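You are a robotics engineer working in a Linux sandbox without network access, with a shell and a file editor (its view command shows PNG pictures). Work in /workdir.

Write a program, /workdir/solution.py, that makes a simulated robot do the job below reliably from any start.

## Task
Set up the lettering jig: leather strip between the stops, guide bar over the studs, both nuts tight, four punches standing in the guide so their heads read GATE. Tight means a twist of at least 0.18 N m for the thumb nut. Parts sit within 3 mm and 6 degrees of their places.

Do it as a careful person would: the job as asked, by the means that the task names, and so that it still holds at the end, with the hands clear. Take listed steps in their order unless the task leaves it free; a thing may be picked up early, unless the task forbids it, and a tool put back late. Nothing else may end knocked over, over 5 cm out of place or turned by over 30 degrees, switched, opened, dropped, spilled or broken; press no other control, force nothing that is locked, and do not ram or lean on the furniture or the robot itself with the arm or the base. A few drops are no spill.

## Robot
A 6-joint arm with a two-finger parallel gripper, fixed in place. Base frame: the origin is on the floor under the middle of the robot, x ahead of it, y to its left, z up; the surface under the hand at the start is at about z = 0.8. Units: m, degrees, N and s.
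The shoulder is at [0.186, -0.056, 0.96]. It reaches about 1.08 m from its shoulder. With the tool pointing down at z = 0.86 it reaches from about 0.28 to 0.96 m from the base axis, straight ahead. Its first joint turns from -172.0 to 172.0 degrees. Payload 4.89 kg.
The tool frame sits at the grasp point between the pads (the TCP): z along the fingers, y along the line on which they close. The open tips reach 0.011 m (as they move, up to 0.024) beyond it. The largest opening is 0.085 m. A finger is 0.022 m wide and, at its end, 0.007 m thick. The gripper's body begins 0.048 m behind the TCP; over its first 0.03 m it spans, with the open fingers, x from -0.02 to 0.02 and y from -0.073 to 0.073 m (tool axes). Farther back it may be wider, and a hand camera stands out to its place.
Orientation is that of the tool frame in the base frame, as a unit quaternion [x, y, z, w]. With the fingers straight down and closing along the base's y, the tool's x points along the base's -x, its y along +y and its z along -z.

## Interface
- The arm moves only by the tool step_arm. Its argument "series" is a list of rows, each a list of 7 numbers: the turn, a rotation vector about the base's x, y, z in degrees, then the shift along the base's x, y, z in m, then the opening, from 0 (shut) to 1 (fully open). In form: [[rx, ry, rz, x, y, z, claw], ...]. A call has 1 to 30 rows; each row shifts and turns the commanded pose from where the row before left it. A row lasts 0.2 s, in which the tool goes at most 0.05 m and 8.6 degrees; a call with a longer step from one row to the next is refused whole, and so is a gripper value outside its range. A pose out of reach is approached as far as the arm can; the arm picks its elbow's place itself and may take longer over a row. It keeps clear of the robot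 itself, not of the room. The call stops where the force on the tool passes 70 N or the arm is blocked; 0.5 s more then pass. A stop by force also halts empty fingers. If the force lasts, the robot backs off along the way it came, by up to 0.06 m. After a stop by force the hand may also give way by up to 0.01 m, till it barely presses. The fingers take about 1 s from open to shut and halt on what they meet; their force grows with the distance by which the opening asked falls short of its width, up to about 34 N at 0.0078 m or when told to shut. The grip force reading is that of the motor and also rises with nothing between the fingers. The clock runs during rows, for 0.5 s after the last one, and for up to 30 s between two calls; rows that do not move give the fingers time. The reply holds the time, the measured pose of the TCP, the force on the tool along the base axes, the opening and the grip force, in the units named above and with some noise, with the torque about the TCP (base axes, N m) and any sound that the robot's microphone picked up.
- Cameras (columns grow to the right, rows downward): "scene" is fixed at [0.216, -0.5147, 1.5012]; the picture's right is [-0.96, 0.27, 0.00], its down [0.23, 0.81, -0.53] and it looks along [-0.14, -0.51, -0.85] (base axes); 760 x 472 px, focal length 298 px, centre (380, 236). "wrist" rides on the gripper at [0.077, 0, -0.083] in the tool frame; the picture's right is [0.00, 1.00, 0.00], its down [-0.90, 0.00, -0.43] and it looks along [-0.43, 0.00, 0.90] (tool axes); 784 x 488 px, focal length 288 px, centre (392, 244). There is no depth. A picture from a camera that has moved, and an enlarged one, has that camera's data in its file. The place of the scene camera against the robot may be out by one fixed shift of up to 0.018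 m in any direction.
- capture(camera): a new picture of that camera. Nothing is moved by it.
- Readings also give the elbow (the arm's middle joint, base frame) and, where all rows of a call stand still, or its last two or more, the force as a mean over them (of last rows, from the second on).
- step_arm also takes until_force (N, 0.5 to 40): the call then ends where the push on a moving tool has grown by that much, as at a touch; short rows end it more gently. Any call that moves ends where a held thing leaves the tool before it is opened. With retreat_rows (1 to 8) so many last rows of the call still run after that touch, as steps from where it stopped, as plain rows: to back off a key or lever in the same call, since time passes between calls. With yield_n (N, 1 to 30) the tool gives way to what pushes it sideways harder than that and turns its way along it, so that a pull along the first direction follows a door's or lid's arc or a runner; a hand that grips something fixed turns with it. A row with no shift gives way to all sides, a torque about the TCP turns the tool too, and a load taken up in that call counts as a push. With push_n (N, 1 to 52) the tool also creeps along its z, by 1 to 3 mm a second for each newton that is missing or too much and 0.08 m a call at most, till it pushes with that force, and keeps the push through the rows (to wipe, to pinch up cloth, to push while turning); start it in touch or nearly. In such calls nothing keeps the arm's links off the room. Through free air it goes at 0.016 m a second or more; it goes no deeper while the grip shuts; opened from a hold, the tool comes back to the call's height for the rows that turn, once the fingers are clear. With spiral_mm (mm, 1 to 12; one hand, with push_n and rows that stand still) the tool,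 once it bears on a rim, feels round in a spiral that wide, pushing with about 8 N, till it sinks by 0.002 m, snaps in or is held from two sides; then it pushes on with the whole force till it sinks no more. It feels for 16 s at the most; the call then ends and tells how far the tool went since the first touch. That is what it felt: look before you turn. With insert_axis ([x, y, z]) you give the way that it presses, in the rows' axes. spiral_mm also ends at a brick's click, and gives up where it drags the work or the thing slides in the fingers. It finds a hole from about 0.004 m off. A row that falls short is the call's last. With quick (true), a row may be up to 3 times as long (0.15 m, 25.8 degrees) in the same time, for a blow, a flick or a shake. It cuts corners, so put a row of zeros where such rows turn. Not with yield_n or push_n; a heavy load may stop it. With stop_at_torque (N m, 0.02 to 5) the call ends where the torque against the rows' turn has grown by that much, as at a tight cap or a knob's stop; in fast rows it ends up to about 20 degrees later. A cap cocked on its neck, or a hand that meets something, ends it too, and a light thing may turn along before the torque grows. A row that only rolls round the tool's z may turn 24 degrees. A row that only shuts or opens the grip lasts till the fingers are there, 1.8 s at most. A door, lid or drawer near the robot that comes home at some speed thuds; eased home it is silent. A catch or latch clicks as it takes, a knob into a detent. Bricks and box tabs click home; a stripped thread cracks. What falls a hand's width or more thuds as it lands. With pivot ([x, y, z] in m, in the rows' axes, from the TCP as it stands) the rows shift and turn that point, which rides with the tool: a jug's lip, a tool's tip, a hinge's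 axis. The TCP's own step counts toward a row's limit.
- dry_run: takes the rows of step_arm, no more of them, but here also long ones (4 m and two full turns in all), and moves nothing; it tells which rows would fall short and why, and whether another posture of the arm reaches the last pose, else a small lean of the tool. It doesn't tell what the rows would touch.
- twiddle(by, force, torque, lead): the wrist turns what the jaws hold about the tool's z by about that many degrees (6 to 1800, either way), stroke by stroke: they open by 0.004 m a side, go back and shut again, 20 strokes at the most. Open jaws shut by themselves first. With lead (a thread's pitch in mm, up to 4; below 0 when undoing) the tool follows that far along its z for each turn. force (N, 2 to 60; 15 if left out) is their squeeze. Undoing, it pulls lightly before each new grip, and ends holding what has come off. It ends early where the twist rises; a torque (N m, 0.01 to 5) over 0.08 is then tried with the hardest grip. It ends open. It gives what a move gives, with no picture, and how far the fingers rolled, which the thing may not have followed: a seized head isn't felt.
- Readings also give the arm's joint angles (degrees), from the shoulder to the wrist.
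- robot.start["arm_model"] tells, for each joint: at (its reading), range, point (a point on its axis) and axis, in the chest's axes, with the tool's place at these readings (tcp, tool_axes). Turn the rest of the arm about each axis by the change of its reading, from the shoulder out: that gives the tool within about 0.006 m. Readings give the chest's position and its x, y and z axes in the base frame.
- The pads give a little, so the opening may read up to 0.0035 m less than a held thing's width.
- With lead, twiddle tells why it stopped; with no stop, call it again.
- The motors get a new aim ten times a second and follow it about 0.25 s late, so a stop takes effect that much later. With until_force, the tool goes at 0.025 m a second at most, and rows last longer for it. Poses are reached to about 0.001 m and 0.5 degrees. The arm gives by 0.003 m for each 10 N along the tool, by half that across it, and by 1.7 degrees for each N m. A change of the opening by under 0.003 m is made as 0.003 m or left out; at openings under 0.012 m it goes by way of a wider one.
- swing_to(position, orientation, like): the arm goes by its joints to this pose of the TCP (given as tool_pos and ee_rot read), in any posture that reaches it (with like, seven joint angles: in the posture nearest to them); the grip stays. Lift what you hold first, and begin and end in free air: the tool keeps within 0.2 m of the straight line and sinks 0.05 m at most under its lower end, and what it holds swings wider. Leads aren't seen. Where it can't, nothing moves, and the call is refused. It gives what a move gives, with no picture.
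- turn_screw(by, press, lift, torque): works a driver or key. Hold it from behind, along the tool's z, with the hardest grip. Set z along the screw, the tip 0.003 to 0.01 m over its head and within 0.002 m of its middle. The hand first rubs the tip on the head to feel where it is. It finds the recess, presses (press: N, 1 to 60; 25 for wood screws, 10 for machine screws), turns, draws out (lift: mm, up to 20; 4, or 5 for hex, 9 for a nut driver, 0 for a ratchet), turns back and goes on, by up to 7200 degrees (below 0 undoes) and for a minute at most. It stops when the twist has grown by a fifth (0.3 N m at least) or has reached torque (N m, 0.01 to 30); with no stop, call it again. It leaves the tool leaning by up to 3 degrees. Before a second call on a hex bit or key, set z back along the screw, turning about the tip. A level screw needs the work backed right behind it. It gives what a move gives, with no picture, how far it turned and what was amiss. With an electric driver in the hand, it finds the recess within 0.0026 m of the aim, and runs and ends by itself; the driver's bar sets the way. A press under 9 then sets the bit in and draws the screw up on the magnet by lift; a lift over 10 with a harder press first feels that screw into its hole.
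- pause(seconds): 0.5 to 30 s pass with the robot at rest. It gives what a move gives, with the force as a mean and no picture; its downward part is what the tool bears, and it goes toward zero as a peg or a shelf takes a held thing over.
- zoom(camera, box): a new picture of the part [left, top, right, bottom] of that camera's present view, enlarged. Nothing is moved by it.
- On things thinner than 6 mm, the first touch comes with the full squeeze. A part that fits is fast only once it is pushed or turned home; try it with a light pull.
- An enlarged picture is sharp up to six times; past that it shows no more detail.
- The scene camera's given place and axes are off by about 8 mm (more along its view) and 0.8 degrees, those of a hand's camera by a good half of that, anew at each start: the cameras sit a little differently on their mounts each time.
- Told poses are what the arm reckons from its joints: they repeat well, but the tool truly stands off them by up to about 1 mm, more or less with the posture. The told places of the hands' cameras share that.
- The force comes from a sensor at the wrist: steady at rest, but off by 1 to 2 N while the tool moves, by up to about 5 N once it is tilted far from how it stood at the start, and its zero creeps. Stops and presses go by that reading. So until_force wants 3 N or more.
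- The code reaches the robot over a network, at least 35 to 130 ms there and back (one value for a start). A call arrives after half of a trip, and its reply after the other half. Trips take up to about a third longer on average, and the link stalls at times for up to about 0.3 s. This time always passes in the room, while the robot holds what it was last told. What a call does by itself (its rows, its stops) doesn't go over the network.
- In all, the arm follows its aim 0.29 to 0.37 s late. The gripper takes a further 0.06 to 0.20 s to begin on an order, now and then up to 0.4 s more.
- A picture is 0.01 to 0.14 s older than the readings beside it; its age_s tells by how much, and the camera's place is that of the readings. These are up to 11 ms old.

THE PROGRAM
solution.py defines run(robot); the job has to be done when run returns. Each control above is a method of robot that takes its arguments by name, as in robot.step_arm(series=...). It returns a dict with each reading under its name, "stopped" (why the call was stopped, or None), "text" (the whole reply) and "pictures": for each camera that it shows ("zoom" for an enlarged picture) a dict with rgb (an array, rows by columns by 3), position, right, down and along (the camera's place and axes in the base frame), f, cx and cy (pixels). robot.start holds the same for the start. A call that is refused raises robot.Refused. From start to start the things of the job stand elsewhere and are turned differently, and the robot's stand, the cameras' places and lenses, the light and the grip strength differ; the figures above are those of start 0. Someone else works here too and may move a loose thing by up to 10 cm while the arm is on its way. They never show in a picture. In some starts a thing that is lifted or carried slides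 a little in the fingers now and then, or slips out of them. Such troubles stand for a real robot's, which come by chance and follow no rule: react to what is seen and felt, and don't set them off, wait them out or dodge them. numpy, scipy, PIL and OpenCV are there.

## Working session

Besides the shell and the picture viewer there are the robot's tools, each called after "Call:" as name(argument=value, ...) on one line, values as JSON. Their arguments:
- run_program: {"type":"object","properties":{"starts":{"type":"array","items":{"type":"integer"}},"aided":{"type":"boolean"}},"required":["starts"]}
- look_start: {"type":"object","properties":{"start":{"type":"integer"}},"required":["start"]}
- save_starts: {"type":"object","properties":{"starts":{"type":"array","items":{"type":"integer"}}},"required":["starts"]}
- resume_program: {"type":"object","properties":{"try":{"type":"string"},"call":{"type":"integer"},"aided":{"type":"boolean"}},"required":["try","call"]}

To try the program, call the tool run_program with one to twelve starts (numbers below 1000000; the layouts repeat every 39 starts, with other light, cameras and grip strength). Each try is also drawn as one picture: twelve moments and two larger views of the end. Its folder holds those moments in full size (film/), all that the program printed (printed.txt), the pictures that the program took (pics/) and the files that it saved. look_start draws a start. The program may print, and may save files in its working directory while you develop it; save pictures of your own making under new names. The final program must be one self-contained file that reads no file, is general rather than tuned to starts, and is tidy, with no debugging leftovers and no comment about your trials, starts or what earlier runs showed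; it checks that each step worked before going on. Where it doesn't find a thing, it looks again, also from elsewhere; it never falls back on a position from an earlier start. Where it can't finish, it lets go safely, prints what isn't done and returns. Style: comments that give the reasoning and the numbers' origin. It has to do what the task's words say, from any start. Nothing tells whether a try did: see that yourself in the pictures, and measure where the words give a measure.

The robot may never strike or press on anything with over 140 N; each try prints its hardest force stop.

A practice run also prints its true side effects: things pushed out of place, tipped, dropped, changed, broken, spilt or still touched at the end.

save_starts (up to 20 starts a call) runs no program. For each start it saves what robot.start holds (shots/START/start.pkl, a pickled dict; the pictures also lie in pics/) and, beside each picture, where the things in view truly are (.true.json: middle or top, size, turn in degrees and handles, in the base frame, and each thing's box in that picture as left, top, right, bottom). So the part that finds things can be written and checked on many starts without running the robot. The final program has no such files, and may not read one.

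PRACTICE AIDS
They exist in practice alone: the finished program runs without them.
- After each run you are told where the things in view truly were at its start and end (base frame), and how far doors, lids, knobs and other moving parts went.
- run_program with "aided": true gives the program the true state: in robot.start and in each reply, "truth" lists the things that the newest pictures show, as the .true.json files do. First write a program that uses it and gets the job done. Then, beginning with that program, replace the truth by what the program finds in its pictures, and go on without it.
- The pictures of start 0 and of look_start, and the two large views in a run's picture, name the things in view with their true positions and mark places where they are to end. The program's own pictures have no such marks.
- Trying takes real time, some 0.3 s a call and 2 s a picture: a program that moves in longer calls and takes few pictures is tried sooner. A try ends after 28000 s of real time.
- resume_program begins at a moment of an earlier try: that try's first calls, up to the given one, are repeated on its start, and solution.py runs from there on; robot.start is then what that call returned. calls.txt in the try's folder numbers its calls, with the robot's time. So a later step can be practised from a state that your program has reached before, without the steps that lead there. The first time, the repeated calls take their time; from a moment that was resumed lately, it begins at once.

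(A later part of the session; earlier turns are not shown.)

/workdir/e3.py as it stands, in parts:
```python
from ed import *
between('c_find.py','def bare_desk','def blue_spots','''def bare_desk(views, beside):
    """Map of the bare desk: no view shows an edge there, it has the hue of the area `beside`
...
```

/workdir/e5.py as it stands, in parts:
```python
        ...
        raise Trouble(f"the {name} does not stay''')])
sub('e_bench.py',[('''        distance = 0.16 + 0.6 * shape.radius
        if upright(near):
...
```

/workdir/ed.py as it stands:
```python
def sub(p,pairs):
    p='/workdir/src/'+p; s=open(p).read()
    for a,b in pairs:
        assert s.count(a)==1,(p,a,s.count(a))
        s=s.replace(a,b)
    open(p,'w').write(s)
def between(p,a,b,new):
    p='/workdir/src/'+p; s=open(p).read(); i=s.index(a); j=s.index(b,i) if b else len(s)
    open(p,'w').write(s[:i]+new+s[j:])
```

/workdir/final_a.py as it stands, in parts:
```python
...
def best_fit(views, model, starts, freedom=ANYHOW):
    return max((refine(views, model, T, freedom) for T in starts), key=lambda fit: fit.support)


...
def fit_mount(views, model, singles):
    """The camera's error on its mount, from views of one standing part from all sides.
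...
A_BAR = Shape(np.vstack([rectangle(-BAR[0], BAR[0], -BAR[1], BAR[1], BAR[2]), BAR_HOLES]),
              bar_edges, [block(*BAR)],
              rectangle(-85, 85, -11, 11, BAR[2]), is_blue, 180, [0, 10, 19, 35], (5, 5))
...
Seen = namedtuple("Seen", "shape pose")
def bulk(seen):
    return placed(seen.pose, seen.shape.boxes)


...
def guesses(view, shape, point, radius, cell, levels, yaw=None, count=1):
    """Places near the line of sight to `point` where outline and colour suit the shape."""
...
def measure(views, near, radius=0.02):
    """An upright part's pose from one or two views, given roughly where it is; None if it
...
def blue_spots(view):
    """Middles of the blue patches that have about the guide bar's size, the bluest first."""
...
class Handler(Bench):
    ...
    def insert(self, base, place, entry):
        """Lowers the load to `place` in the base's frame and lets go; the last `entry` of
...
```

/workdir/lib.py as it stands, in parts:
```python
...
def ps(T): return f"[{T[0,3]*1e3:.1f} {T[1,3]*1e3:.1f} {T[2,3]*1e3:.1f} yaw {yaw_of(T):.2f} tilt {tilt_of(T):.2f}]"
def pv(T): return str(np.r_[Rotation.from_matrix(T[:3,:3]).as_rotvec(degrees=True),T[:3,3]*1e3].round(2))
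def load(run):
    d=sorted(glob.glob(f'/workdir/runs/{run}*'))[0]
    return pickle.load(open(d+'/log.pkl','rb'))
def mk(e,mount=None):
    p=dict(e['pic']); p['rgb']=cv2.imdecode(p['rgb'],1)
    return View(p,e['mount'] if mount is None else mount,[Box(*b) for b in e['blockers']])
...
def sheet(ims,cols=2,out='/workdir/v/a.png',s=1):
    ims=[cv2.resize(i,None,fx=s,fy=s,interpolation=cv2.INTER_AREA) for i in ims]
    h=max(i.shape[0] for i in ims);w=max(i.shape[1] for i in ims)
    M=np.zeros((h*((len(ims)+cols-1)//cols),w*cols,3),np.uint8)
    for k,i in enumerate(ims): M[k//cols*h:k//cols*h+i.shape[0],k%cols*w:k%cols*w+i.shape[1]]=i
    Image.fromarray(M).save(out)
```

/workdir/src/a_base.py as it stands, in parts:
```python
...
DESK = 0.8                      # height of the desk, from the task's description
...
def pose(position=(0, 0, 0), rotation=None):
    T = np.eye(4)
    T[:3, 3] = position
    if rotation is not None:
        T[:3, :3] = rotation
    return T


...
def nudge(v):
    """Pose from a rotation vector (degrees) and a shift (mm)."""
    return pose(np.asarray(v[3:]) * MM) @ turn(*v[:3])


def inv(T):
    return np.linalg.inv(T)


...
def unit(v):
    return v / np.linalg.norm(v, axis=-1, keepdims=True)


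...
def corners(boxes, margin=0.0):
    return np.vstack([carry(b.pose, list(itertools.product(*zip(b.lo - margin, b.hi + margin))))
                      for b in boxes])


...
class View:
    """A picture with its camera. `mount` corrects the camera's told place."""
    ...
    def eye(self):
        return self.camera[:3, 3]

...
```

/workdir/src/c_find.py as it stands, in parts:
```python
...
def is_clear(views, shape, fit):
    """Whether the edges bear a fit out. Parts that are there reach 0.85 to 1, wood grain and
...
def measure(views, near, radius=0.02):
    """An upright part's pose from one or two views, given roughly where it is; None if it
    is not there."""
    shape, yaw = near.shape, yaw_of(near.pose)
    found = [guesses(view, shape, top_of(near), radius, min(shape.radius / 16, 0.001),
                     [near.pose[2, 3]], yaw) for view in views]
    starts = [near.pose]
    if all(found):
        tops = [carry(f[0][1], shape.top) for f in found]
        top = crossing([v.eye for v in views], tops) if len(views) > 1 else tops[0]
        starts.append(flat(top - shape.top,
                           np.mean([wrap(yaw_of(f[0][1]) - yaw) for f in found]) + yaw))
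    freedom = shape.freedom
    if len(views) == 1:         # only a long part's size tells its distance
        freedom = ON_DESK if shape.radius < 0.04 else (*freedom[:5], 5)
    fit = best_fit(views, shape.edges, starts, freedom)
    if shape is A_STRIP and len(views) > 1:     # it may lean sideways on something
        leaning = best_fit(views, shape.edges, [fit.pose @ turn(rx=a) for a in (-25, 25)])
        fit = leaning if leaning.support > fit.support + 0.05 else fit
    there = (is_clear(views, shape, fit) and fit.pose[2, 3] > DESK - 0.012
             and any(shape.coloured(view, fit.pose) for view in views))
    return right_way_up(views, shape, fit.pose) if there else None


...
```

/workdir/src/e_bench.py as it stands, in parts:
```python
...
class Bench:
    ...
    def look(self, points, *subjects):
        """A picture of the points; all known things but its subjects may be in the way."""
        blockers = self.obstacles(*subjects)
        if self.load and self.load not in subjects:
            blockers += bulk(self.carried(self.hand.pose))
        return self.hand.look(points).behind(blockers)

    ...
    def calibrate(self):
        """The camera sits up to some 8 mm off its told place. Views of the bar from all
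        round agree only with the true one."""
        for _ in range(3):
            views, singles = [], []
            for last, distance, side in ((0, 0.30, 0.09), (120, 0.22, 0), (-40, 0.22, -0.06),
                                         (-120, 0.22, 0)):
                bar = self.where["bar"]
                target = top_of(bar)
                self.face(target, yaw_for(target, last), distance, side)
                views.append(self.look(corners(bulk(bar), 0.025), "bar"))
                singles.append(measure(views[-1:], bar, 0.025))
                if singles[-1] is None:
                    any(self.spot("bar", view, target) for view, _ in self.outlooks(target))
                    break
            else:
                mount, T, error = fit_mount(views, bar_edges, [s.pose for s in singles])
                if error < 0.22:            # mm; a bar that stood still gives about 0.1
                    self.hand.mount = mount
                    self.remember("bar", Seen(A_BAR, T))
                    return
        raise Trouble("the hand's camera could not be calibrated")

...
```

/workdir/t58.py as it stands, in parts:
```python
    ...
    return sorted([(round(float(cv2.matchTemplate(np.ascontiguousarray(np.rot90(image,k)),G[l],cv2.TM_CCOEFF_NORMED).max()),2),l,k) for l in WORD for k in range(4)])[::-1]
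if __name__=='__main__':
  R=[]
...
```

View /workdir/v/a.png

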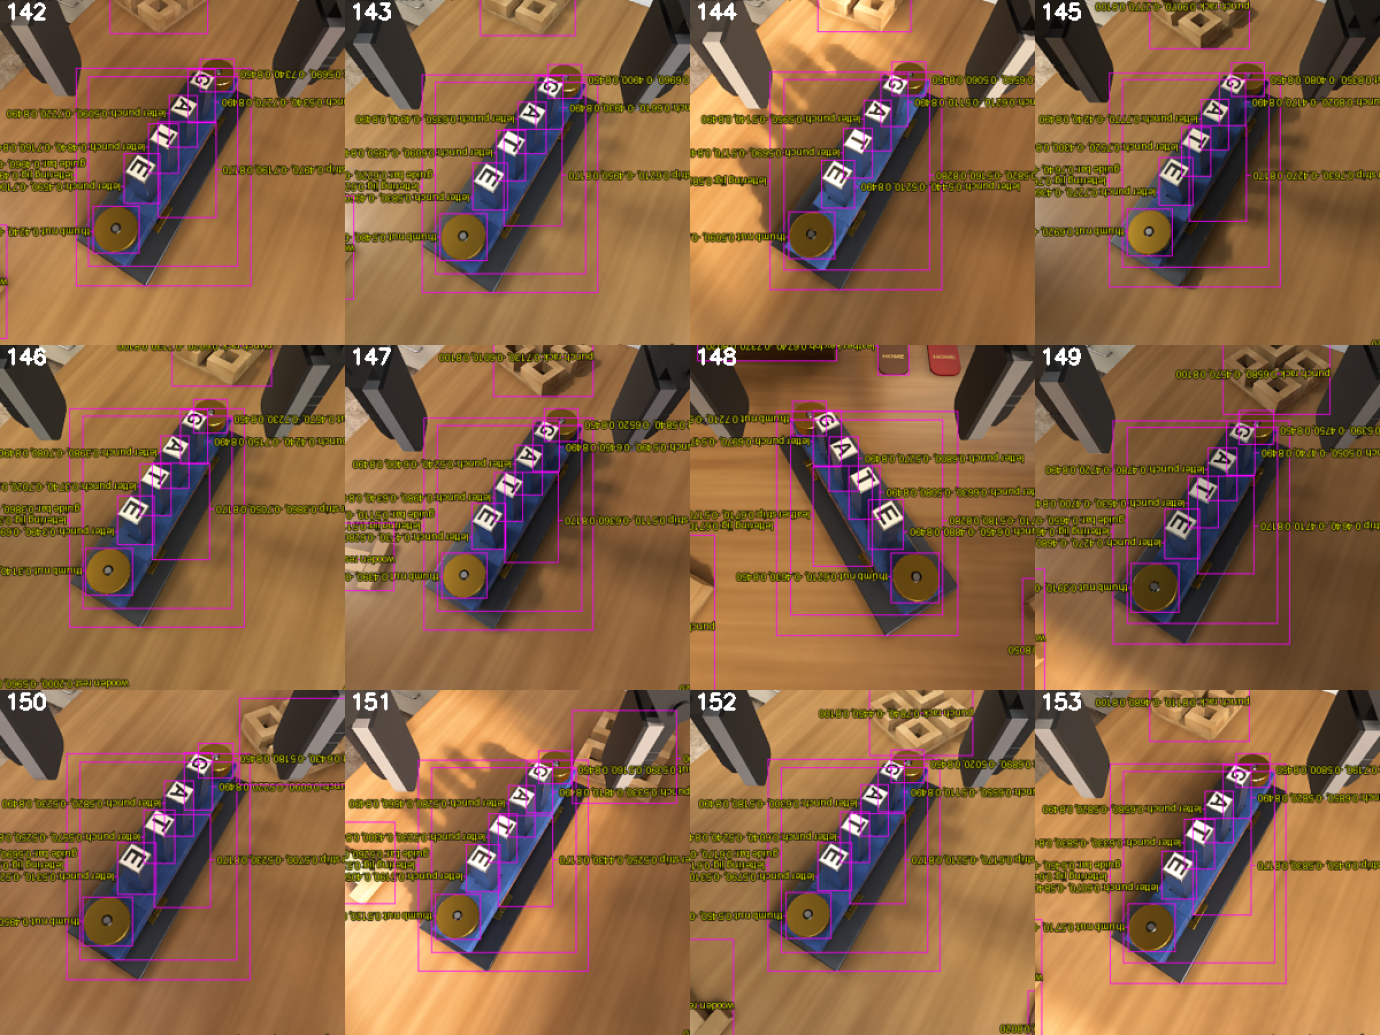

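Call:
run_program(starts=[154,155,156,157,158,159,160,162,163,166,167,168])

```text
start 154: the program ran to its end; ended at 928 s after 404 calls; force stops 0; side effects: none; picture: runs/039_start154/film.png
truly, at the start (base frame, m): lettering jig middle [0.576, -0.437, 0.826], turned -3.0 degrees; leather strip middle [0.369, -0.389, 0.812], turned -78.0 degrees; guide bar middle [0.549, -0.311, 0.809], turned -159.0 degrees; letter punch middle [0.685, -0.306, 0.835], turned 147.0 degrees; letter punch middle [0.712, -0.266, 0.835], turned 147.0 degrees; letter punch middle [0.725, -0.332, 0.835], turned 147.0 degrees; letter punch middle [0.752, -0.292, 0.835], turned 147.0 degrees; thumb nut middle [0.532, -0.558, 0.808], turned -11.0 degrees; thumb nut middle [0.418, -0.337, 0.808], turned 9.0 degrees; wooden rest middle [0.369, -0.389, 0.805], turned -78.0 degrees; badge blank middle [0.321, -0.59, 0.803], turned -173.0 degrees; punch rack middle [0.718, -0.299, 0.81], turned 147.0 degrees; pencil middle [0.625, -0.656, 0.895], turned 7.0 degrees; badge blank middle [0.252, -0.598, 0.803], turned -173.0 degrees; leather key fob middle [0.472, -0.674, 0.802], turned -173.0 degrees; leather key fob middle [0.412, -0.681, 0.802], turned -173.0 degrees
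truly, at the end (base frame, m): lettering jig middle [0.576, -0.437, 0.826], turned -4.0 degrees; leather strip middle [0.577, -0.437, 0.817], turned -4.0 degrees; guide bar middle [0.577, -0.438, 0.828], turned 176.0 degrees; letter punch middle [0.616, -0.441, 0.849], turned 176.0 degrees; letter punch middle [0.59, -0.439, 0.849], turned 176.0 degrees; letter punch middle [0.564, -0.437, 0.849], turned 176.0 degrees; letter punch middle [0.538, -0.435, 0.849], turned 176.0 degrees; thumb nut middle [0.65, -0.442, 0.845], turned -47.0 degrees; thumb nut middle [0.503, -0.432, 0.845], turned -25.0 degrees; pencil middle [0.625, -0.656, 0.895], turned 7.0 degrees; pencil middle [0.67, -0.651, 0.895], turned 7.0 degrees; wooden rest middle [0.369, -0.389, 0.805], turned -78.0 degrees; punch rack middle [0.718, -0.299, 0.81], turned 147.0 degrees; pencil middle [0.715, -0.646, 0.895], turned 7.0 degrees; pencil stand middle [0.67, -0.651, 0.825], turned -173.0 degrees; leather key fob middle [0.531, -0.667, 0.802], turned -173.0 degrees

start 155: the program ran to its end; ended at 1069 s after 478 calls; force stops 0; side effects: none; picture: runs/039_start155/film.png
truly, at the start (base frame, m): lettering jig middle [0.468, -0.513, 0.826], turned 173.0 degrees; leather strip middle [0.323, -0.469, 0.812], turned -95.0 degrees; guide bar middle [0.466, -0.419, 0.809], turned 162.0 degrees; letter punch middle [0.61, -0.414, 0.835], turned 145.0 degrees; letter punch middle [0.637, -0.375, 0.835], turned 145.0 degrees; letter punch middle [0.65, -0.442, 0.835], turned 145.0 degrees; letter punch middle [0.677, -0.402, 0.835], turned 145.0 degrees; thumb nut middle [0.378, -0.626, 0.808], turned 132.0 degrees; thumb nut middle [0.257, -0.369, 0.808], turned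 26.0 degrees
truly, at the end (base frame, m): lettering jig middle [0.468, -0.512, 0.826], turned 173.0 degrees; leather strip middle [0.468, -0.513, 0.817], turned -8.0 degrees; guide bar middle [0.468, -0.512, 0.828], turned 172.0 degrees; letter punch middle [0.506, -0.518, 0.849], turned 172.0 degrees; letter punch middle [0.48, -0.514, 0.849], turned 172.0 degrees; letter punch middle [0.455, -0.51, 0.849], turned 172.0 degrees; letter punch middle [0.429, -0.507, 0.849], turned 172.0 degrees; thumb nut middle [0.541, -0.522, 0.845], turned 87.0 degrees; thumb nut middle [0.394, -0.503, 0.845], turned -3.0 degrees; wooden rest middle [0.323, -0.469, 0.805], turned -95.0 degrees; pencil middle [0.537, -0.758, 0.895], turned -7.0 degrees; punch rack middle [0.643, -0.408, 0.81], turned 145.0 degrees; leather key fob middle [0.398, -0.741, 0.802], turned 173.0 degrees; pencil middle [0.581, -0.764, 0.895], turned -7.0 degrees; pencil stand middle [0.537, -0.758, 0.825], turned 173.0 degrees; leather key fob middle [0.338, -0.733, 0.802], turned 173.0 degrees
trouble: the fingers closed to 0 mm

start 156: the program ran to its end; ended at 977 s after 427 calls; force stops 0; side effects: none; picture: runs/039_start156/film.png
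truly, at the start (base frame, m): lettering jig middle [0.377, -0.684, 0.826], turned -2.0 degrees; leather strip middle [0.154, -0.602, 0.812], turned -76.0 degrees; guide bar middle [0.401, -0.559, 0.809], turned -161.0 degrees; letter punch middle [0.515, -0.699, 0.835], turned 171.0 degrees; letter punch middle [0.522, -0.651, 0.835], turned 171.0 degrees; letter punch middle [0.562, -0.706, 0.835], turned 171.0 degrees; letter punch middle [0.57, -0.659, 0.835], turned 171.0 degrees; thumb nut middle [0.294, -0.773, 0.808], turned -58.0 degrees; thumb nut middle [0.178, -0.754, 0.808], turned -29.0 degrees; badge blank middle [-0.026, -0.723, 0.803], turned 168.0 degrees; booklet middle [-0.148, -0.718, 0.802], turned 168.0 degrees; badge blank middle [0.042, -0.737, 0.803], turned 168.0 degrees; wooden rest middle [0.154, -0.602, 0.805], turned -76.0 degrees; badge blank middle [0.111, -0.751, 0.803], turned 168.0 degrees; booklet middle [-0.27, -0.694, 0.802], turned 168.0 degrees
truly, at the end (base frame, m): lettering jig middle [0.377, -0.683, 0.826], turned -2.0 degrees; leather strip middle [0.377, -0.684, 0.817], turned -2.0 degrees; guide bar middle [0.378, -0.684, 0.828], turned 178.0 degrees; letter punch middle [0.416, -0.686, 0.849], turned 178.0 degrees; letter punch middle [0.391, -0.685, 0.849], turned 178.0 degrees; letter punch middle [0.365, -0.683, 0.849], turned 178.0 degrees; letter punch middle [0.339, -0.682, 0.849], turned 178.0 degrees; thumb nut middle [0.451, -0.686, 0.845], turned -121.0 degrees; thumb nut middle [0.303, -0.681, 0.845], turned -54.0 degrees; pencil middle [0.38, -0.908, 0.895], turned -12.0 degrees; punch rack middle [0.542, -0.679, 0.81], turned 171.0 degrees; pencil middle [0.424, -0.917, 0.895], turned -12.0 degrees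; leather key fob middle [0.287, -0.889, 0.802], turned 168.0 degrees; pencil middle [0.468, -0.926, 0.895], turned -12.0 degrees; pencil stand middle [0.424, -0.917, 0.825], turned 168.0 degrees; wooden rest middle [0.154, -0.602, 0.805], turned -76.0 degrees

start 157: the program ran to its end; ended at 949 s after 427 calls; force stops 0; side effects: none; picture: runs/039_start157/film.png
truly, at the start (base frame, m): lettering jig middle [0.537, -0.564, 0.826], turned 169.0 degrees; leather strip middle [0.356, -0.421, 0.812], turned -90.0 degrees; guide bar middle [0.597, -0.426, 0.809], turned -13.0 degrees; letter punch middle [0.719, -0.584, 0.835], turned 162.0 degrees; letter punch middle [0.733, -0.538, 0.835], turned 162.0 degrees; letter punch middle [0.764, -0.598, 0.835], turned 162.0 degrees; letter punch middle [0.779, -0.552, 0.835], turned 162.0 degrees; thumb nut middle [0.393, -0.518, 0.808], turned 2.0 degrees; thumb nut middle [0.344, -0.518, 0.808], turned -15.0 degrees; booklet middle [0.017, -0.62, 0.802], turned 169.0 degrees; booklet middle [-0.106, -0.595, 0.802], turned 169.0 degrees; badge blank middle [0.139, -0.623, 0.803], turned 169.0 degrees; badge blank middle [0.207, -0.637, 0.803], turned 169.0 degrees; badge blank middle [0.276, -0.65, 0.803], turned 169.0 degrees; wooden rest middle [0.356, -0.421, 0.805], turned -90.0 degrees; wooden gift tag middle [-0.311, -0.525, 0.802], turned 169.0 degrees
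truly, at the end (base frame, m): lettering jig middle [0.537, -0.564, 0.826], turned 169.0 degrees; leather strip middle [0.537, -0.563, 0.817], turned -12.0 degrees; guide bar middle [0.537, -0.564, 0.828], turned -12.0 degrees; letter punch middle [0.575, -0.571, 0.849], turned 168.0 degrees; letter punch middle [0.551, -0.567, 0.849], turned 169.0 degrees; letter punch middle [0.525, -0.561, 0.849], turned 168.0 degrees; letter punch middle [0.5, -0.556, 0.849], turned 168.0 degrees; thumb nut middle [0.61, -0.578, 0.845], turned -54.0 degrees; thumb nut middle [0.465, -0.549, 0.845], turned -32.0 degrees; wooden rest middle [0.356, -0.421, 0.805], turned -90.0 degrees; punch rack middle [0.749, -0.568, 0.81], turned 162.0 degrees; leather key fob middle [0.453, -0.787, 0.802], turned 169.0 degrees; pencil stand middle [0.59, -0.814, 0.825], turned 169.0 degrees; leather key fob middle [0.394, -0.775, 0.802], turned 169.0 degrees; badge blank middle [0.276, -0.65, 0.803], turned 169.0 degrees; leather key fob middle [0.335, -0.764, 0.802], turned 169.0 degrees

start 158: the program ran to its end; ended at 1100 s after 495 calls; force stops 0; side effects: none; picture: runs/039_start158/film.png
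truly, at the start (base frame, m): lettering jig middle [0.652, -0.434, 0.826], turned -173.0 degrees; leather strip middle [0.461, -0.346, 0.812], turned -90.0 degrees; guide bar middle [0.623, -0.289, 0.809], turned 178.0 degrees; letter punch middle [0.809, -0.338, 0.835], turned -157.0 degrees; letter punch middle [0.791, -0.294, 0.835], turned -157.0 degrees; letter punch middle [0.854, -0.32, 0.835], turned -157.0 degrees; letter punch middle [0.835, -0.276, 0.835], turned -157.0 degrees; thumb nut middle [0.605, -0.548, 0.808], turned -76.0 degrees; thumb nut middle [0.493, -0.456, 0.808], turned -25.0 degrees; badge blank middle [0.29, -0.611, 0.803], turned -173.0 degrees; booklet middle [0.173, -0.645, 0.802], turned -173.0 degrees; badge blank middle [0.36, -0.603, 0.803], turned -173.0 degrees; badge blank middle [0.429, -0.595, 0.803], turned -173.0 degrees; booklet middle [0.049, -0.659, 0.802], turned -173.0 degrees; leather key fob middle [0.52, -0.685, 0.802], turned -173.0 degrees; badge press lever middle [0.373, -0.965, 1.073], turned to -0.0 degrees (shut 0.0, open 75.0)
truly, at the end (base frame, m): lettering jig middle [0.652, -0.433, 0.826], turned -174.0 degrees; leather strip middle [0.652, -0.433, 0.817], turned 6.0 degrees; guide bar middle [0.652, -0.434, 0.828], turned -174.0 degrees; letter punch middle [0.692, -0.43, 0.849], turned -174.0 degrees; letter punch middle [0.665, -0.432, 0.849], turned -174.0 degrees; letter punch middle [0.64, -0.435, 0.849], turned -174.0 degrees; letter punch middle [0.613, -0.437, 0.849], turned -174.0 degrees; thumb nut middle [0.726, -0.425, 0.845], turned -98.0 degrees; thumb nut middle [0.579, -0.442, 0.845], turned -69.0 degrees; pencil middle [0.734, -0.661, 0.895], turned 7.0 degrees; wooden rest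 middle [0.461, -0.346, 0.805], turned -90.0 degrees; pencil middle [0.778, -0.656, 0.895], turned 7.0 degrees; punch rack middle [0.822, -0.307, 0.81], turned -157.0 degrees; leather key fob middle [0.639, -0.672, 0.802], turned -173.0 degrees; pencil middle [0.823, -0.651, 0.895], turned 7.0 degrees; pencil stand middle [0.778, -0.656, 0.825], turned -173.0 degrees
truly, parts that move: badge press lever turns from 0 (shut) to 75 (open) degrees: -0 at the start, -0 to -0 on the way, -0 at the end
trouble: a part slipped out of the fingers
trouble: the fingers closed to 0 mm

start 159: the program ran to its end; ended at 1024 s after 471 calls; force stops 0; side effects: none; picture: runs/039_start159/film.png
truly, at the start (base frame, m): lettering jig middle [0.346, -0.718, 0.826], turned 168.0 degrees; leather strip middle [0.135, -0.688, 0.812], turned -86.0 degrees; guide bar middle [0.389, -0.574, 0.809], turned 157.0 degrees; letter punch middle [0.489, -0.733, 0.835], turned 137.0 degrees; letter punch middle [0.521, -0.698, 0.835], turned 137.0 degrees; letter punch middle [0.524, -0.766, 0.835], turned 137.0 degrees; letter punch middle [0.556, -0.73, 0.835], turned 137.0 degrees; thumb nut middle [0.269, -0.836, 0.808], turned -45.0 degrees; thumb nut middle [0.206, -0.766, 0.808], turned -17.0 degrees; punch rack middle [0.523, -0.732, 0.81], turned 137.0 degrees; wooden rest middle [0.135, -0.688, 0.805], turned -86.0 degrees
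truly, at the end (base frame, m): lettering jig middle [0.346, -0.717, 0.826], turned 167.0 degrees; leather strip middle [0.346, -0.717, 0.817], turned -13.0 degrees; guide bar middle [0.346, -0.718, 0.828], turned 167.0 degrees; letter punch middle [0.384, -0.726, 0.849], turned 167.0 degrees; letter punch middle [0.359, -0.721, 0.849], turned 167.0 degrees; letter punch middle [0.334, -0.714, 0.849], turned 167.0 degrees; letter punch middle [0.309, -0.709, 0.849], turned 167.0 degrees; thumb nut middle [0.419, -0.733, 0.845], turned -80.0 degrees; thumb nut middle [0.274, -0.701, 0.845], turned -58.0 degrees; punch rack middle [0.523, -0.732, 0.81], turned 137.0 degrees; pencil middle [0.35, -0.959, 0.895], turned -12.0 degrees; wooden rest middle [0.135, -0.688, 0.805], turned -86.0 degrees; pencil middle [0.394, -0.969, 0.895], turned -12.0 degrees; leather key fob middle [0.257, -0.939, 0.802], turned 168.0 degrees; pencil middle [0.437, -0.978, 0.895], turned -12.0 degrees; pencil stand middle [0.394, -0.969, 0.825], turned 168.0 degrees

start 160: the program ran to its end; ended at 1019 s after 449 calls; force stops 0; side effects: none; picture: runs/039_start160/film.png
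truly, at the start (base frame, m): lettering jig middle [0.369, -0.552, 0.826], turned -8.0 degrees; leather strip middle [0.185, -0.463, 0.802], turned 106.0 degrees; guide bar middle [0.395, -0.46, 0.809], turned 160.0 degrees; letter punch middle [0.546, -0.48, 0.835], turned 156.0 degrees; letter punch middle [0.565, -0.436, 0.835], turned 156.0 degrees; letter punch middle [0.59, -0.499, 0.835], turned 156.0 degrees; letter punch middle [0.609, -0.456, 0.835], turned 156.0 degrees; thumb nut middle [0.228, -0.597, 0.808], turned 23.0 degrees; thumb nut middle [0.147, -0.543, 0.808], turned 69.0 degrees
truly, at the end (base frame, m): lettering jig middle [0.369, -0.552, 0.826], turned -8.0 degrees; leather strip middle [0.369, -0.552, 0.817], turned 172.0 degrees; guide bar middle [0.369, -0.552, 0.828], turned 172.0 degrees; letter punch middle [0.407, -0.557, 0.849], turned 172.0 degrees; letter punch middle [0.382, -0.554, 0.849], turned 172.0 degrees; letter punch middle [0.356, -0.55, 0.849], turned 172.0 degrees; letter punch middle [0.33, -0.547, 0.849], turned 173.0 degrees; thumb nut middle [0.296, -0.542, 0.845], turned -13.0 degrees; thumb nut middle [0.442, -0.562, 0.845], turned 40.0 degrees; wooden rest middle [0.237, -0.427, 0.805], turned -99.0 degrees; pencil middle [0.398, -0.798, 0.895], turned -9.0 degrees; pencil middle [0.442, -0.806, 0.895], turned -9.0 degrees; leather key fob middle [0.304, -0.782, 0.802], turned 171.0 degrees; punch rack middle [0.577, -0.468, 0.81], turned 156.0 degrees; leather key fob middle [0.245, -0.773, 0.802], turned 171.0 degrees; pencil stand middle [0.442, -0.806, 0.825], turned 171.0 degrees
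trouble: the fingers met something on the way down
trouble: the fingers met something on the way down

start 162: the program ran to its end; ended at 982 s after 435 calls; force stops 0; side effects: none; picture: runs/039_start162/film.png
truly, at the start (base frame, m): lettering jig middle [0.46, -0.546, 0.826], turned -51.0 degrees; leather strip middle [0.329, -0.44, 0.812], turned -86.0 degrees; guide bar middle [0.525, -0.38, 0.809], turned -1.0 degrees; letter punch middle [0.646, -0.542, 0.835], turned -159.0 degrees; letter punch middle [0.629, -0.497, 0.835], turned -159.0 degrees; letter punch middle [0.69, -0.525, 0.835], turned -159.0 degrees; letter punch middle [0.673, -0.48, 0.835], turned -159.0 degrees; thumb nut middle [0.341, -0.622, 0.808], turned 6.0 degrees; thumb nut middle [0.265, -0.545, 0.808], turned 114.0 degrees; wooden rest middle [0.329, -0.44, 0.805], turned -86.0 degrees; punch rack middle [0.66, -0.511, 0.81], turned -159.0 degrees
truly, at the end (base frame, m): lettering jig middle [0.46, -0.547, 0.826], turned -51.0 degrees; leather strip middle [0.459, -0.546, 0.817], turned -52.0 degrees; guide bar middle [0.46, -0.547, 0.828], turned -52.0 degrees; letter punch middle [0.484, -0.577, 0.849], turned 128.0 degrees; letter punch middle [0.468, -0.557, 0.849], turned 128.0 degrees; letter punch middle [0.451, -0.537, 0.849], turned 129.0 degrees; letter punch middle [0.436, -0.516, 0.849], turned 128.0 degrees; thumb nut middle [0.414, -0.489, 0.845], turned -21.0 degrees; thumb nut middle [0.506, -0.604, 0.845], turned 86.0 degrees; wooden rest middle [0.329, -0.44, 0.805], turned -85.0 degrees; punch rack middle [0.66, -0.511, 0.81], turned -159.0 degrees; pencil middle [0.543, -0.769, 0.895], turned 2.0 degrees; pencil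 middle [0.588, -0.768, 0.895], turned 2.0 degrees; leather key fob middle [0.448, -0.773, 0.802], turned -178.0 degrees; leather key fob middle [0.388, -0.775, 0.802], turned -178.0 degrees; pencil stand middle [0.588, -0.768, 0.825], turned -178.0 degrees

start 163: the program ran to its end; ended at 934 s after 410 calls; force stops 0; side effects: none; picture: runs/039_start163/film.png
truly, at the start (base frame, m): lettering jig middle [0.543, -0.625, 0.826], turned -60.0 degrees; leather strip middle [0.329, -0.478, 0.812], turned -97.0 degrees; guide bar middle [0.505, -0.459, 0.809], turned 158.0 degrees; letter punch middle [0.704, -0.564, 0.835], turned 164.0 degrees; letter punch middle [0.717, -0.518, 0.835], turned 164.0 degrees; letter punch middle [0.75, -0.577, 0.835], turned 164.0 degrees; letter punch middle [0.763, -0.531, 0.835], turned 164.0 degrees; thumb nut middle [0.435, -0.516, 0.808], turned 12.0 degrees; thumb nut middle [0.308, -0.63, 0.808], turned -175.0 degrees
truly, at the end (base frame, m): lettering jig middle [0.543, -0.625, 0.826], turned -60.0 degrees; leather strip middle [0.543, -0.626, 0.817], turned -60.0 degrees; guide bar middle [0.543, -0.625, 0.828], turned 120.0 degrees; letter punch middle [0.563, -0.659, 0.849], turned 120.0 degrees; letter punch middle [0.549, -0.637, 0.849], turned 120.0 degrees; letter punch middle [0.537, -0.614, 0.849], turned 120.0 degrees; letter punch middle [0.524, -0.592, 0.849], turned 120.0 degrees; thumb nut middle [0.581, -0.689, 0.845], turned -31.0 degrees; thumb nut middle [0.506, -0.561, 0.845], turned 156.0 degrees; punch rack middle [0.734, -0.547, 0.81], turned 164.0 degrees; pencil middle [0.521, -0.85, 0.895], turned -11.0 degrees; pencil middle [0.565, -0.859, 0.895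], turned -11.0 degrees; pencil middle [0.609, -0.868, 0.895], turned -11.0 degrees; pencil stand middle [0.565, -0.859, 0.825], turned 169.0 degrees; leather key fob middle [0.428, -0.832, 0.802], turned 169.0 degrees; wooden rest middle [0.329, -0.478, 0.805], turned -97.0 degrees

start 166: the program ran to its end; ended at 1039 s after 442 calls; force stops 0; side effects: none; picture: runs/039_start166/film.png
truly, at the start (base frame, m): lettering jig middle [0.485, 0.488, 0.826], turned -96.0 degrees; leather strip middle [0.367, 0.358, 0.81], turned 170.0 degrees; guide bar middle [0.385, 0.527, 0.809], turned -98.0 degrees; letter punch middle [0.501, 0.643, 0.835], turned -104.0 degrees; letter punch middle [0.455, 0.654, 0.835], turned -104.0 degrees; letter punch middle [0.513, 0.689, 0.835], turned -104.0 degrees; letter punch middle [0.466, 0.701, 0.835], turned -104.0 degrees; thumb nut middle [0.503, 0.342, 0.808], turned 77.0 degrees; thumb nut middle [0.578, 0.397, 0.808], turned 7.0 degrees
truly, at the end (base frame, m): lettering jig middle [0.482, 0.487, 0.826], turned -94.0 degrees; leather strip middle [0.483, 0.487, 0.817], turned -94.0 degrees; guide bar middle [0.483, 0.486, 0.828], turned -94.0 degrees; letter punch middle [0.486, 0.525, 0.849], turned -94.0 degrees; letter punch middle [0.484, 0.499, 0.849], turned -94.0 degrees; letter punch middle [0.482, 0.473, 0.849], turned -94.0 degrees; letter punch middle [0.481, 0.447, 0.849], turned -94.0 degrees; thumb nut middle [0.477, 0.413, 0.845], turned 34.0 degrees; thumb nut middle [0.488, 0.561, 0.845], turned -15.0 degrees; wooden rest middle [0.366, 0.333, 0.805], turned -6.0 degrees; pencil middle [0.724, 0.52, 0.895], turned 84.0 degrees; punch rack middle [0.484, 0.672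, 0.81], turned -104.0 degrees; pencil middle [0.729, 0.565, 0.895], turned 84.0 degrees; leather key fob middle [0.715, 0.425, 0.802], turned -96.0 degrees; leather key fob middle [0.709, 0.366, 0.802], turned -96.0 degrees; pencil middle [0.733, 0.609, 0.895], turned 84.0 degrees

start 167: the program ran to its end; ended at 973 s after 612 calls; force stops 0; side effects: none; picture: runs/039_start167/film.png
truly, at the start (base frame, m): lettering jig middle [0.293, 0.692, 0.826], turned -77.0 degrees; leather strip middle [0.219, 0.471, 0.812], turned -5.0 degrees; guide bar middle [0.165, 0.709, 0.809], turned -104.0 degrees; letter punch middle [0.327, 0.843, 0.835], turned -80.0 degrees; letter punch middle [0.28, 0.835, 0.835], turned -80.0 degrees; letter punch middle [0.319, 0.891, 0.835], turned -80.0 degrees; letter punch middle [0.272, 0.882, 0.835], turned -80.0 degrees; thumb nut middle [0.236, 0.568, 0.808], turned 178.0 degrees; thumb nut middle [0.43, 0.615, 0.808], turned 99.0 degrees; wooden rest middle [0.219, 0.471, 0.805], turned -5.0 degrees; badge blank middle [0.477, 0.487, 0.803], turned -77.0 degrees; badge blank middle [0.492, 0.419, 0.803], turned -77.0 degrees; badge blank middle [0.507, 0.351, 0.803], turned -77.0 degrees
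truly, at the end (base frame, m): lettering jig middle [0.293, 0.692, 0.826], turned -77.0 degrees; leather strip middle [0.219, 0.471, 0.812], turned -5.0 degrees; guide bar middle [0.165, 0.709, 0.809], turned -104.0 degrees; letter punch middle [0.327, 0.843, 0.835], turned -80.0 degrees; letter punch middle [0.28, 0.835, 0.835], turned -80.0 degrees; letter punch middle [0.319, 0.891, 0.835], turned -80.0 degrees; letter punch middle [0.272, 0.882, 0.835], turned -80.0 degrees; thumb nut middle [0.236, 0.568, 0.808], turned 178.0 degrees; thumb nut middle [0.43, 0.615, 0.808], turned 99.0 degrees; pencil middle [0.51, 0.797, 0.895], turned 103.0 degrees; pencil middle [0.5, 0.841, 0.895], turned 103.0 degrees; punch rack middle [0.299, 0.863, 0.81], turned -80.0 degrees; pencil middle [0.491, 0.885, 0.895], turned 103.0 degrees; wooden rest middle [0.219, 0.471, 0.805], turned -5.0 degrees; pencil stand middle [0.5, 0.841, 0.825], turned -77.0 degrees; leather key fob middle [0.531, 0.704, 0.802], turned -77.0 degrees
trouble: the hand's camera could not be calibrated
trouble: the guide bar is nowhere to be seen
trouble: the hand's camera could not be calibrated
trouble: the guide bar is nowhere to be seen
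trouble: the hand's camera could not be calibrated
trouble: the guide bar is nowhere to be seen
trouble: the hand's camera could not be calibrated
trouble: the hand's camera could not be calibrated
trouble: the guide bar is nowhere to be seen
trouble: the guide bar is nowhere to be seen
trouble: the hand's camera could not be calibrated
not done: leather strip between the stops; guide bar over the studs; both nuts tight; punches in the guide, reading GATE

start 168: the program ran to its end; ended at 1000 s after 442 calls; force stops 0; side effects: none; picture: runs/039_start168/film.png
truly, at the start (base frame, m): lettering jig middle [0.57, -0.359, 0.826], turned -67.0 degrees; leather strip middle [0.337, -0.341, 0.812], turned -112.0 degrees; guide bar middle [0.475, -0.218, 0.809], turned -156.0 degrees; letter punch middle [0.677, -0.28, 0.835], turned -163.0 degrees; letter punch middle [0.663, -0.234, 0.835], turned -163.0 degrees; letter punch middle [0.723, -0.266, 0.835], turned -163.0 degrees; letter punch middle [0.709, -0.221, 0.835], turned -163.0 degrees; thumb nut middle [0.46, -0.313, 0.808], turned 19.0 degrees; thumb nut middle [0.324, -0.448, 0.808], turned 34.0 degrees; punch rack middle [0.693, -0.25, 0.81], turned -163.0 degrees
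truly, at the end (base frame, m): lettering jig middle [0.57, -0.359, 0.826], turned -67.0 degrees; leather strip middle [0.57, -0.36, 0.817], turned -68.0 degrees; guide bar middle [0.57, -0.359, 0.828], turned 112.0 degrees; letter punch middle [0.586, -0.396, 0.849], turned 112.0 degrees; letter punch middle [0.575, -0.371, 0.849], turned 112.0 degrees; letter punch middle [0.566, -0.347, 0.849], turned 113.0 degrees; letter punch middle [0.555, -0.324, 0.849], turned 112.0 degrees; thumb nut middle [0.599, -0.427, 0.845], turned -34.0 degrees; thumb nut middle [0.542, -0.291, 0.845], turned 23.0 degrees; punch rack middle [0.693, -0.25, 0.81], turned -163.0 degrees; pencil middle [0.646, -0.576, 0.895], turned 12.0 degrees; pencil middle [0.69, -0.567, 0.895], turned 12.0 degrees; pencil middle [0.734, -0.557, 0.895], turned 12.0 degrees; wooden rest middle [0.337, -0.341, 0.805], turned -112.0 degrees; pencil stand middle [0.69, -0.567, 0.825], turned -168.0 degrees; leather key fob middle [0.553, -0.596, 0.802], turned -168.0 degrees
```

```bash
cd /workdir && ls runs/039_start167/pics/*.png | head -24 | xargs -n1 basename | tr '\n' ' '; cat > pp.py <<'E'
from lib import *
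import sys,json
def pics(run): return sorted(glob.glob(f'/workdir/runs/{run}/pics/*.png'))
def pview(f,mount=np.eye(4)):
    J=json.load(open(f[:-4]+'.json')); return J
if __name__=='__main__':
    P=pics(sys.argv[1]); ims=[]
    for i in map(int,sys.argv[2:]):
        im=np.array(Image.open(P[i]).convert('RGB')); cv2.putText(im,str(i)+' '+os.path.basename(P[i]),(4,24),0,.8,(255,255,0),2); ims.append(im)
    sheet(ims,3,s=0.55); print(pview(P[3]))
E
python3 pp.py 039_start167 0 1 2 3 4 5 6 7 8
```

```text
000_scene.png 000_wrist.png 002_wrist.png 003_zoom.png 006_wrist.png 007_zoom.png 009_wrist.png 010_zoom.png 013_wrist.png 015_wrist.png 016_zoom.png 019_wrist.png 020_zoom.png 022_wrist.png 023_zoom.png 026_zoom.png 028_wrist.png 029_zoom.png 032_wrist.png 035_wrist.png 036_zoom.png 039_wrist.png 040_zoom.png 043_wrist.png {'position': [0.1164, 0.5852, 1.1965], 'right': [-0.9467, 0.3221, 0.0032], 'down': [0.292, 0.8538, 0.4309], 'along': [0.136, 0.4089, -0.9024], 'f': 900.5, 'cx': 419.8, 'cy': 365.5, 'age_s': 0.038}
```

View /workdir/v/a.png

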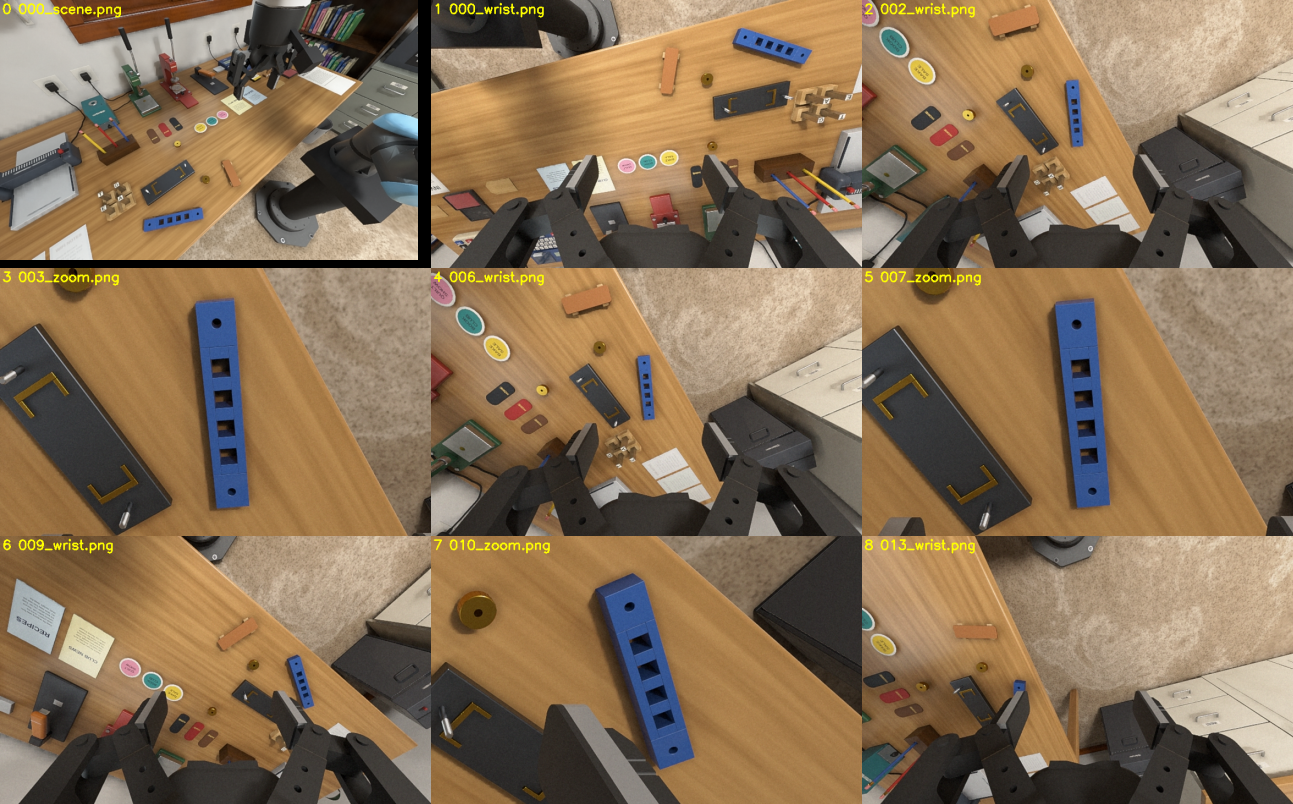

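```bash
cd /workdir && cat > pp.py <<'E'
from lib import *
import sys,json
def pics(run): return sorted(glob.glob(f'/workdir/runs/{run}/pics/*.png'))
def pview(f,mount=np.eye(4)):
    J=json.load(open(f[:-4]+'.json')); J['rgb']=np.array(Image.open(f).convert('RGB')); return View(J,mount)
if __name__=='__main__':
    P=pics(sys.argv[1]); ims=[]
    for i in map(int,sys.argv[2:]):
        im=np.array(Image.open(P[i]).convert('RGB')); cv2.putText(im,str(i)+' '+os.path.basename(P[i]),(4,24),0,.8,(255,255,0),2); ims.append(im)
    sheet(ims,3,s=0.55)
E
cat > /tmp/q.py <<'E'
import sys; sys.path.insert(0,'/workdir')
from pp import *
P=pics('039_start167')
for i in (2,4,6):
    w,z=pview(P[i]),pview(P[i+1])
    for p in blue_spots(w)[:1]:
        s,T=guesses(w,A_BAR,p,.03,.002,A_BAR.levels,count=30)[0]
        f=best_fit([z],bar_edges,[T],(5,5,5,10,10,5))
        print(i,round(s,2),ps(T),ps(f.pose),round(f.support,2),measure([z],Seen(A_BAR,T),.008) is not None)
E
python3 /tmp/q.py; grep -h " mount " runs/0[23]*/dev.txt | sed 's/.*\[//; s/\]//' | sort -u | python3 -c "
import sys,numpy as np
A=np.array([l.split() for l in sys.stdin],float); print(len(A)); print(A.std(0).round(2)); print(A.min(0)); print(A.max(0))"
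```

```text
2 0.78 [163.3 708.3 800.0 yaw 75.42 tilt 0.00] [164.4 714.1 783.8 yaw 75.80 tilt 0.25] 0.98 False
4 0.77 [163.1 708.4 800.0 yaw 75.42 tilt 0.00] [164.2 714.0 783.6 yaw 75.80 tilt 0.33] 0.98 False
6 0.81 [166.5 700.4 800.0 yaw 77.06 tilt 0.00] [165.6 714.9 782.7 yaw 75.79 tilt 0.52] 0.97 False
90
[0.24 0.31 0.29 3.55 3.46 4.92 0.02]
[ -0.7    -0.8    -0.7   -11.1    -8.6   -12.4     0.066]
[ 0.6    0.6    0.8    7.5    7.    10.6    0.153]
```

```bash
cd /workdir && cat > /tmp/e.py <<'E'
import sys; sys.path.insert(0,'/workdir')
from ed import *
sub('c_find.py',[("""    there = (is_clear(views, shape, fit) and fit.pose[2, 3] > DESK - 0.012
""","""    # Nothing lies under the desk; but the bar may seem to until the camera is calibrated on it.
    there = (is_clear(views, shape, fit) and (shape is A_BAR or fit.pose[2, 3] > DESK - 0.012)
""")])
sub('e_bench.py',[('''"""The camera sits up to some 8 mm off its told place. Views of the bar from all
        round agree only with the true one."""''','''"""The camera may sit a centimetre or two off its told place. Views of the bar from
        all round agree only with the true one."""''')])
E
python3 /tmp/e.py; cat > t61.py <<'E'
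from lib import *
rng=np.random.default_rng(1); bad=0; R=[]
for d in sorted(glob.glob('runs/036*')):
    L,_=pickle.load(open(d+'/log.pkl','rb')); M=L[-1]['mount']
    assert [e['tag'] for e in L[2:6]]==['calibrate']*4,[e['tag'] for e in L[:7]]
    for k in range(5):
        sig=np.array([.3,.3,.3,3.5,3.5,5]); x=np.r_[rng.normal(size=3)*2,unit(rng.normal(size=3))*5]*sig
        if k<2: x[3:]=(0,0,25-50*k)
        def mv(e):
            v=mk(e,np.eye(4)); v.told=v.told@M@inv(nudge(x)); v.camera=v.told; return v
        w,z=mv(L[0]),mv(L[1]); bar=None
        for p in blue_spots(w):
            for s,T in guesses(w,A_BAR,p,.03,.002,A_BAR.levels,count=30):
                if s>0.52 and bar is None: bar=measure([z],Seen(A_BAR,T),.008); sc=s
        if bar is None: print(d,x,'no spot'); continue
        V=[mv(e) for e in L[2:6]]; S=[measure([v],bar,.025) for v in V]
        if not all(S): print(d[-3:],x,'singles',[s is not None for s in S],'%.2f'%sc); continue
        m,T,err=fit_mount(V,bar_edges,[s.pose for s in S]); e=np.linalg.norm((inv(nudge(x))@m)[:3,3])*1e3
        R.append((sc,err,e))
        if err>0.2 or e>1: print(d[-3:],x,'mount',err,pv(inv(nudge(x))@m))
print(len(R),np.min(R,0),np.max(R,0))
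E
python3 t61.py
```

```text
130 [-0.47 -0.15  0.   -2.9  13.62 15.14] singles [True, False, True, False] 0.89
130 [ -1.63  -1.13  -0.1  -14.19   7.18  10.43] singles [True, False, True, False] 0.90
131 [  0.53  -0.64   0.55  -0.27 -16.97  -6.09] singles [True, False, True, False] 0.88
132 [  0.14   0.46  -0.99   0.     0.   -25.  ] singles [True, False, True, False] 0.72
132 [ -0.07  -0.27   0.47   1.67 -14.05 -14.71] singles [True, False, True, False] 0.86
132 [ 0.53  0.41 -0.38 -0.03 12.06 18.11] singles [True, False, True, True] 0.86
133 [ -0.08   0.4    0.73   3.74  -8.56 -21.14] singles [True, False, True, False] 0.76
135 [-0.38  0.14  0.42  5.55 16.5   2.5 ] singles [True, False, True, True] 0.87
135 [ -1.     0.5   -0.34 -10.95   5.95  17.56] singles [True, True, True, False] 0.87
136 [ -0.47   0.05  -0.93   0.     0.   -25.  ] singles [True, True, True, False] 0.72
136 [  0.58  -1.63   0.03 -14.38   9.86   2.13] singles [True, False, True, False] 0.88
136 [-0.4  -0.01 -0.76 15.38 -7.98 -3.48] singles [True, True, True, False] 0.90
137 [  0.25   0.16  -0.85   8.79  -8.   -18.35] singles [True, True, True, False] 0.81
138 [  0.15  -0.45   0.41  -8.29 -15.35   1.94] singles [True, False, True, True] 0.89
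138 [  0.27  -0.14  -0.52   5.09 -14.45 -12.09] singles [True, True, True, False] 0.89
141 [ -0.33   0.53  -0.   -15.28   7.65   5.4 ] singles [True, False, True, True] 0.90
141 [  0.52  -0.2    0.5  -14.28   7.67  -9.43] singles [True, True, True, False] 0.86
43 [0.65 0.07 0.01] [0.92 0.16 0.16]
```

```bash
cd /workdir && cat > /tmp/e.py <<'E'
import sys; sys.path.insert(0,'/workdir')
from ed import *
sub('e_bench.py',[("""views.append(self.look(corners(bulk(bar), 0.025), "bar"))
                singles.append(measure(views[-1:], bar, 0.025))""","""views.append(self.look(corners(bulk(bar), 0.03), "bar"))
                singles.append(measure(views[-1:], bar, 0.05))""")])
E
python3 /tmp/e.py; sed -i 's/bar,.025) for/bar,.05) for/' t61.py; python3 t61.py; ls shots | wc -l; ls shots | sort -n | tail -1
```

```text
132 [  0.14   0.46  -0.99   0.     0.   -25.  ] singles [True, False, True, False] 0.72
136 [ -0.47   0.05  -0.93   0.     0.   -25.  ] singles [True, True, True, False] 0.72
58 [0.65 0.07 0.01] [0.92 0.16 0.21]
39
38
```

Call:
save_starts(starts=[1000,1001,1002,1003,1004,1005,1006,1007,1008,1009,1010,1011,1012,1013,1014,1015,1016,1017,1018,1019])

```text
shots/1000: start.pkl, pics/000_scene.true.json, pics/000_wrist.true.json
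shots/1001: start.pkl, pics/000_scene.true.json, pics/000_wrist.true.json
shots/1002: start.pkl, pics/000_scene.true.json, pics/000_wrist.true.json
shots/1003: start.pkl, pics/000_scene.true.json, pics/000_wrist.true.json
shots/1004: start.pkl, pics/000_scene.true.json, pics/000_wrist.true.json
shots/1005: start.pkl, pics/000_scene.true.json, pics/000_wrist.true.json
shots/1006: start.pkl, pics/000_scene.true.json, pics/000_wrist.true.json
shots/1007: start.pkl, pics/000_scene.true.json, pics/000_wrist.true.json
shots/1008: start.pkl, pics/000_scene.true.json, pics/000_wrist.true.json
shots/1009: start.pkl, pics/000_scene.true.json, pics/000_wrist.true.json
shots/1010: start.pkl, pics/000_scene.true.json, pics/000_wrist.true.json
shots/1011: start.pkl, pics/000_scene.true.json, pics/000_wrist.true.json
shots/1012: start.pkl, pics/000_scene.true.json, pics/000_wrist.true.json
shots/1013: start.pkl, pics/000_scene.true.json, pics/000_wrist.true.json
shots/1014: start.pkl, pics/000_scene.true.json, pics/000_wrist.true.json
shots/1015: start.pkl, pics/000_scene.true.json, pics/000_wrist.true.json
shots/1016: start.pkl, pics/000_scene.true.json, pics/000_wrist.true.json
shots/1017: start.pkl, pics/000_scene.true.json, pics/000_wrist.true.json
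shots/1018: start.pkl, pics/000_scene.true.json, pics/000_wrist.true.json
shots/1019: start.pkl, pics/000_scene.true.json, pics/000_wrist.true.json
```

Call:
save_starts(starts=[1020,1021,1022,1023,1024,1025,1026,1027,1028,1029,1030,1031,1032,1033,1034,1035,1036,1037,1038,1039])

```text
shots/1020: start.pkl, pics/000_scene.true.json, pics/000_wrist.true.json
shots/1021: start.pkl, pics/000_scene.true.json, pics/000_wrist.true.json
shots/1022: start.pkl, pics/000_scene.true.json, pics/000_wrist.true.json
shots/1023: start.pkl, pics/000_scene.true.json, pics/000_wrist.true.json
shots/1024: start.pkl, pics/000_scene.true.json, pics/000_wrist.true.json
shots/1025: start.pkl, pics/000_scene.true.json, pics/000_wrist.true.json
shots/1026: start.pkl, pics/000_scene.true.json, pics/000_wrist.true.json
shots/1027: start.pkl, pics/000_scene.true.json, pics/000_wrist.true.json
shots/1028: start.pkl, pics/000_scene.true.json, pics/000_wrist.true.json
shots/1029: start.pkl, pics/000_scene.true.json, pics/000_wrist.true.json
shots/1030: start.pkl, pics/000_scene.true.json, pics/000_wrist.true.json
shots/1031: start.pkl, pics/000_scene.true.json, pics/000_wrist.true.json
shots/1032: start.pkl, pics/000_scene.true.json, pics/000_wrist.true.json
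shots/1033: start.pkl, pics/000_scene.true.json, pics/000_wrist.true.json
shots/1034: start.pkl, pics/000_scene.true.json, pics/000_wrist.true.json
shots/1035: start.pkl, pics/000_scene.true.json, pics/000_wrist.true.json
shots/1036: start.pkl, pics/000_scene.true.json, pics/000_wrist.true.json
shots/1037: start.pkl, pics/000_scene.true.json, pics/000_wrist.true.json
shots/1038: start.pkl, pics/000_scene.true.json, pics/000_wrist.true.json
shots/1039: start.pkl, pics/000_scene.true.json, pics/000_wrist.true.json
```

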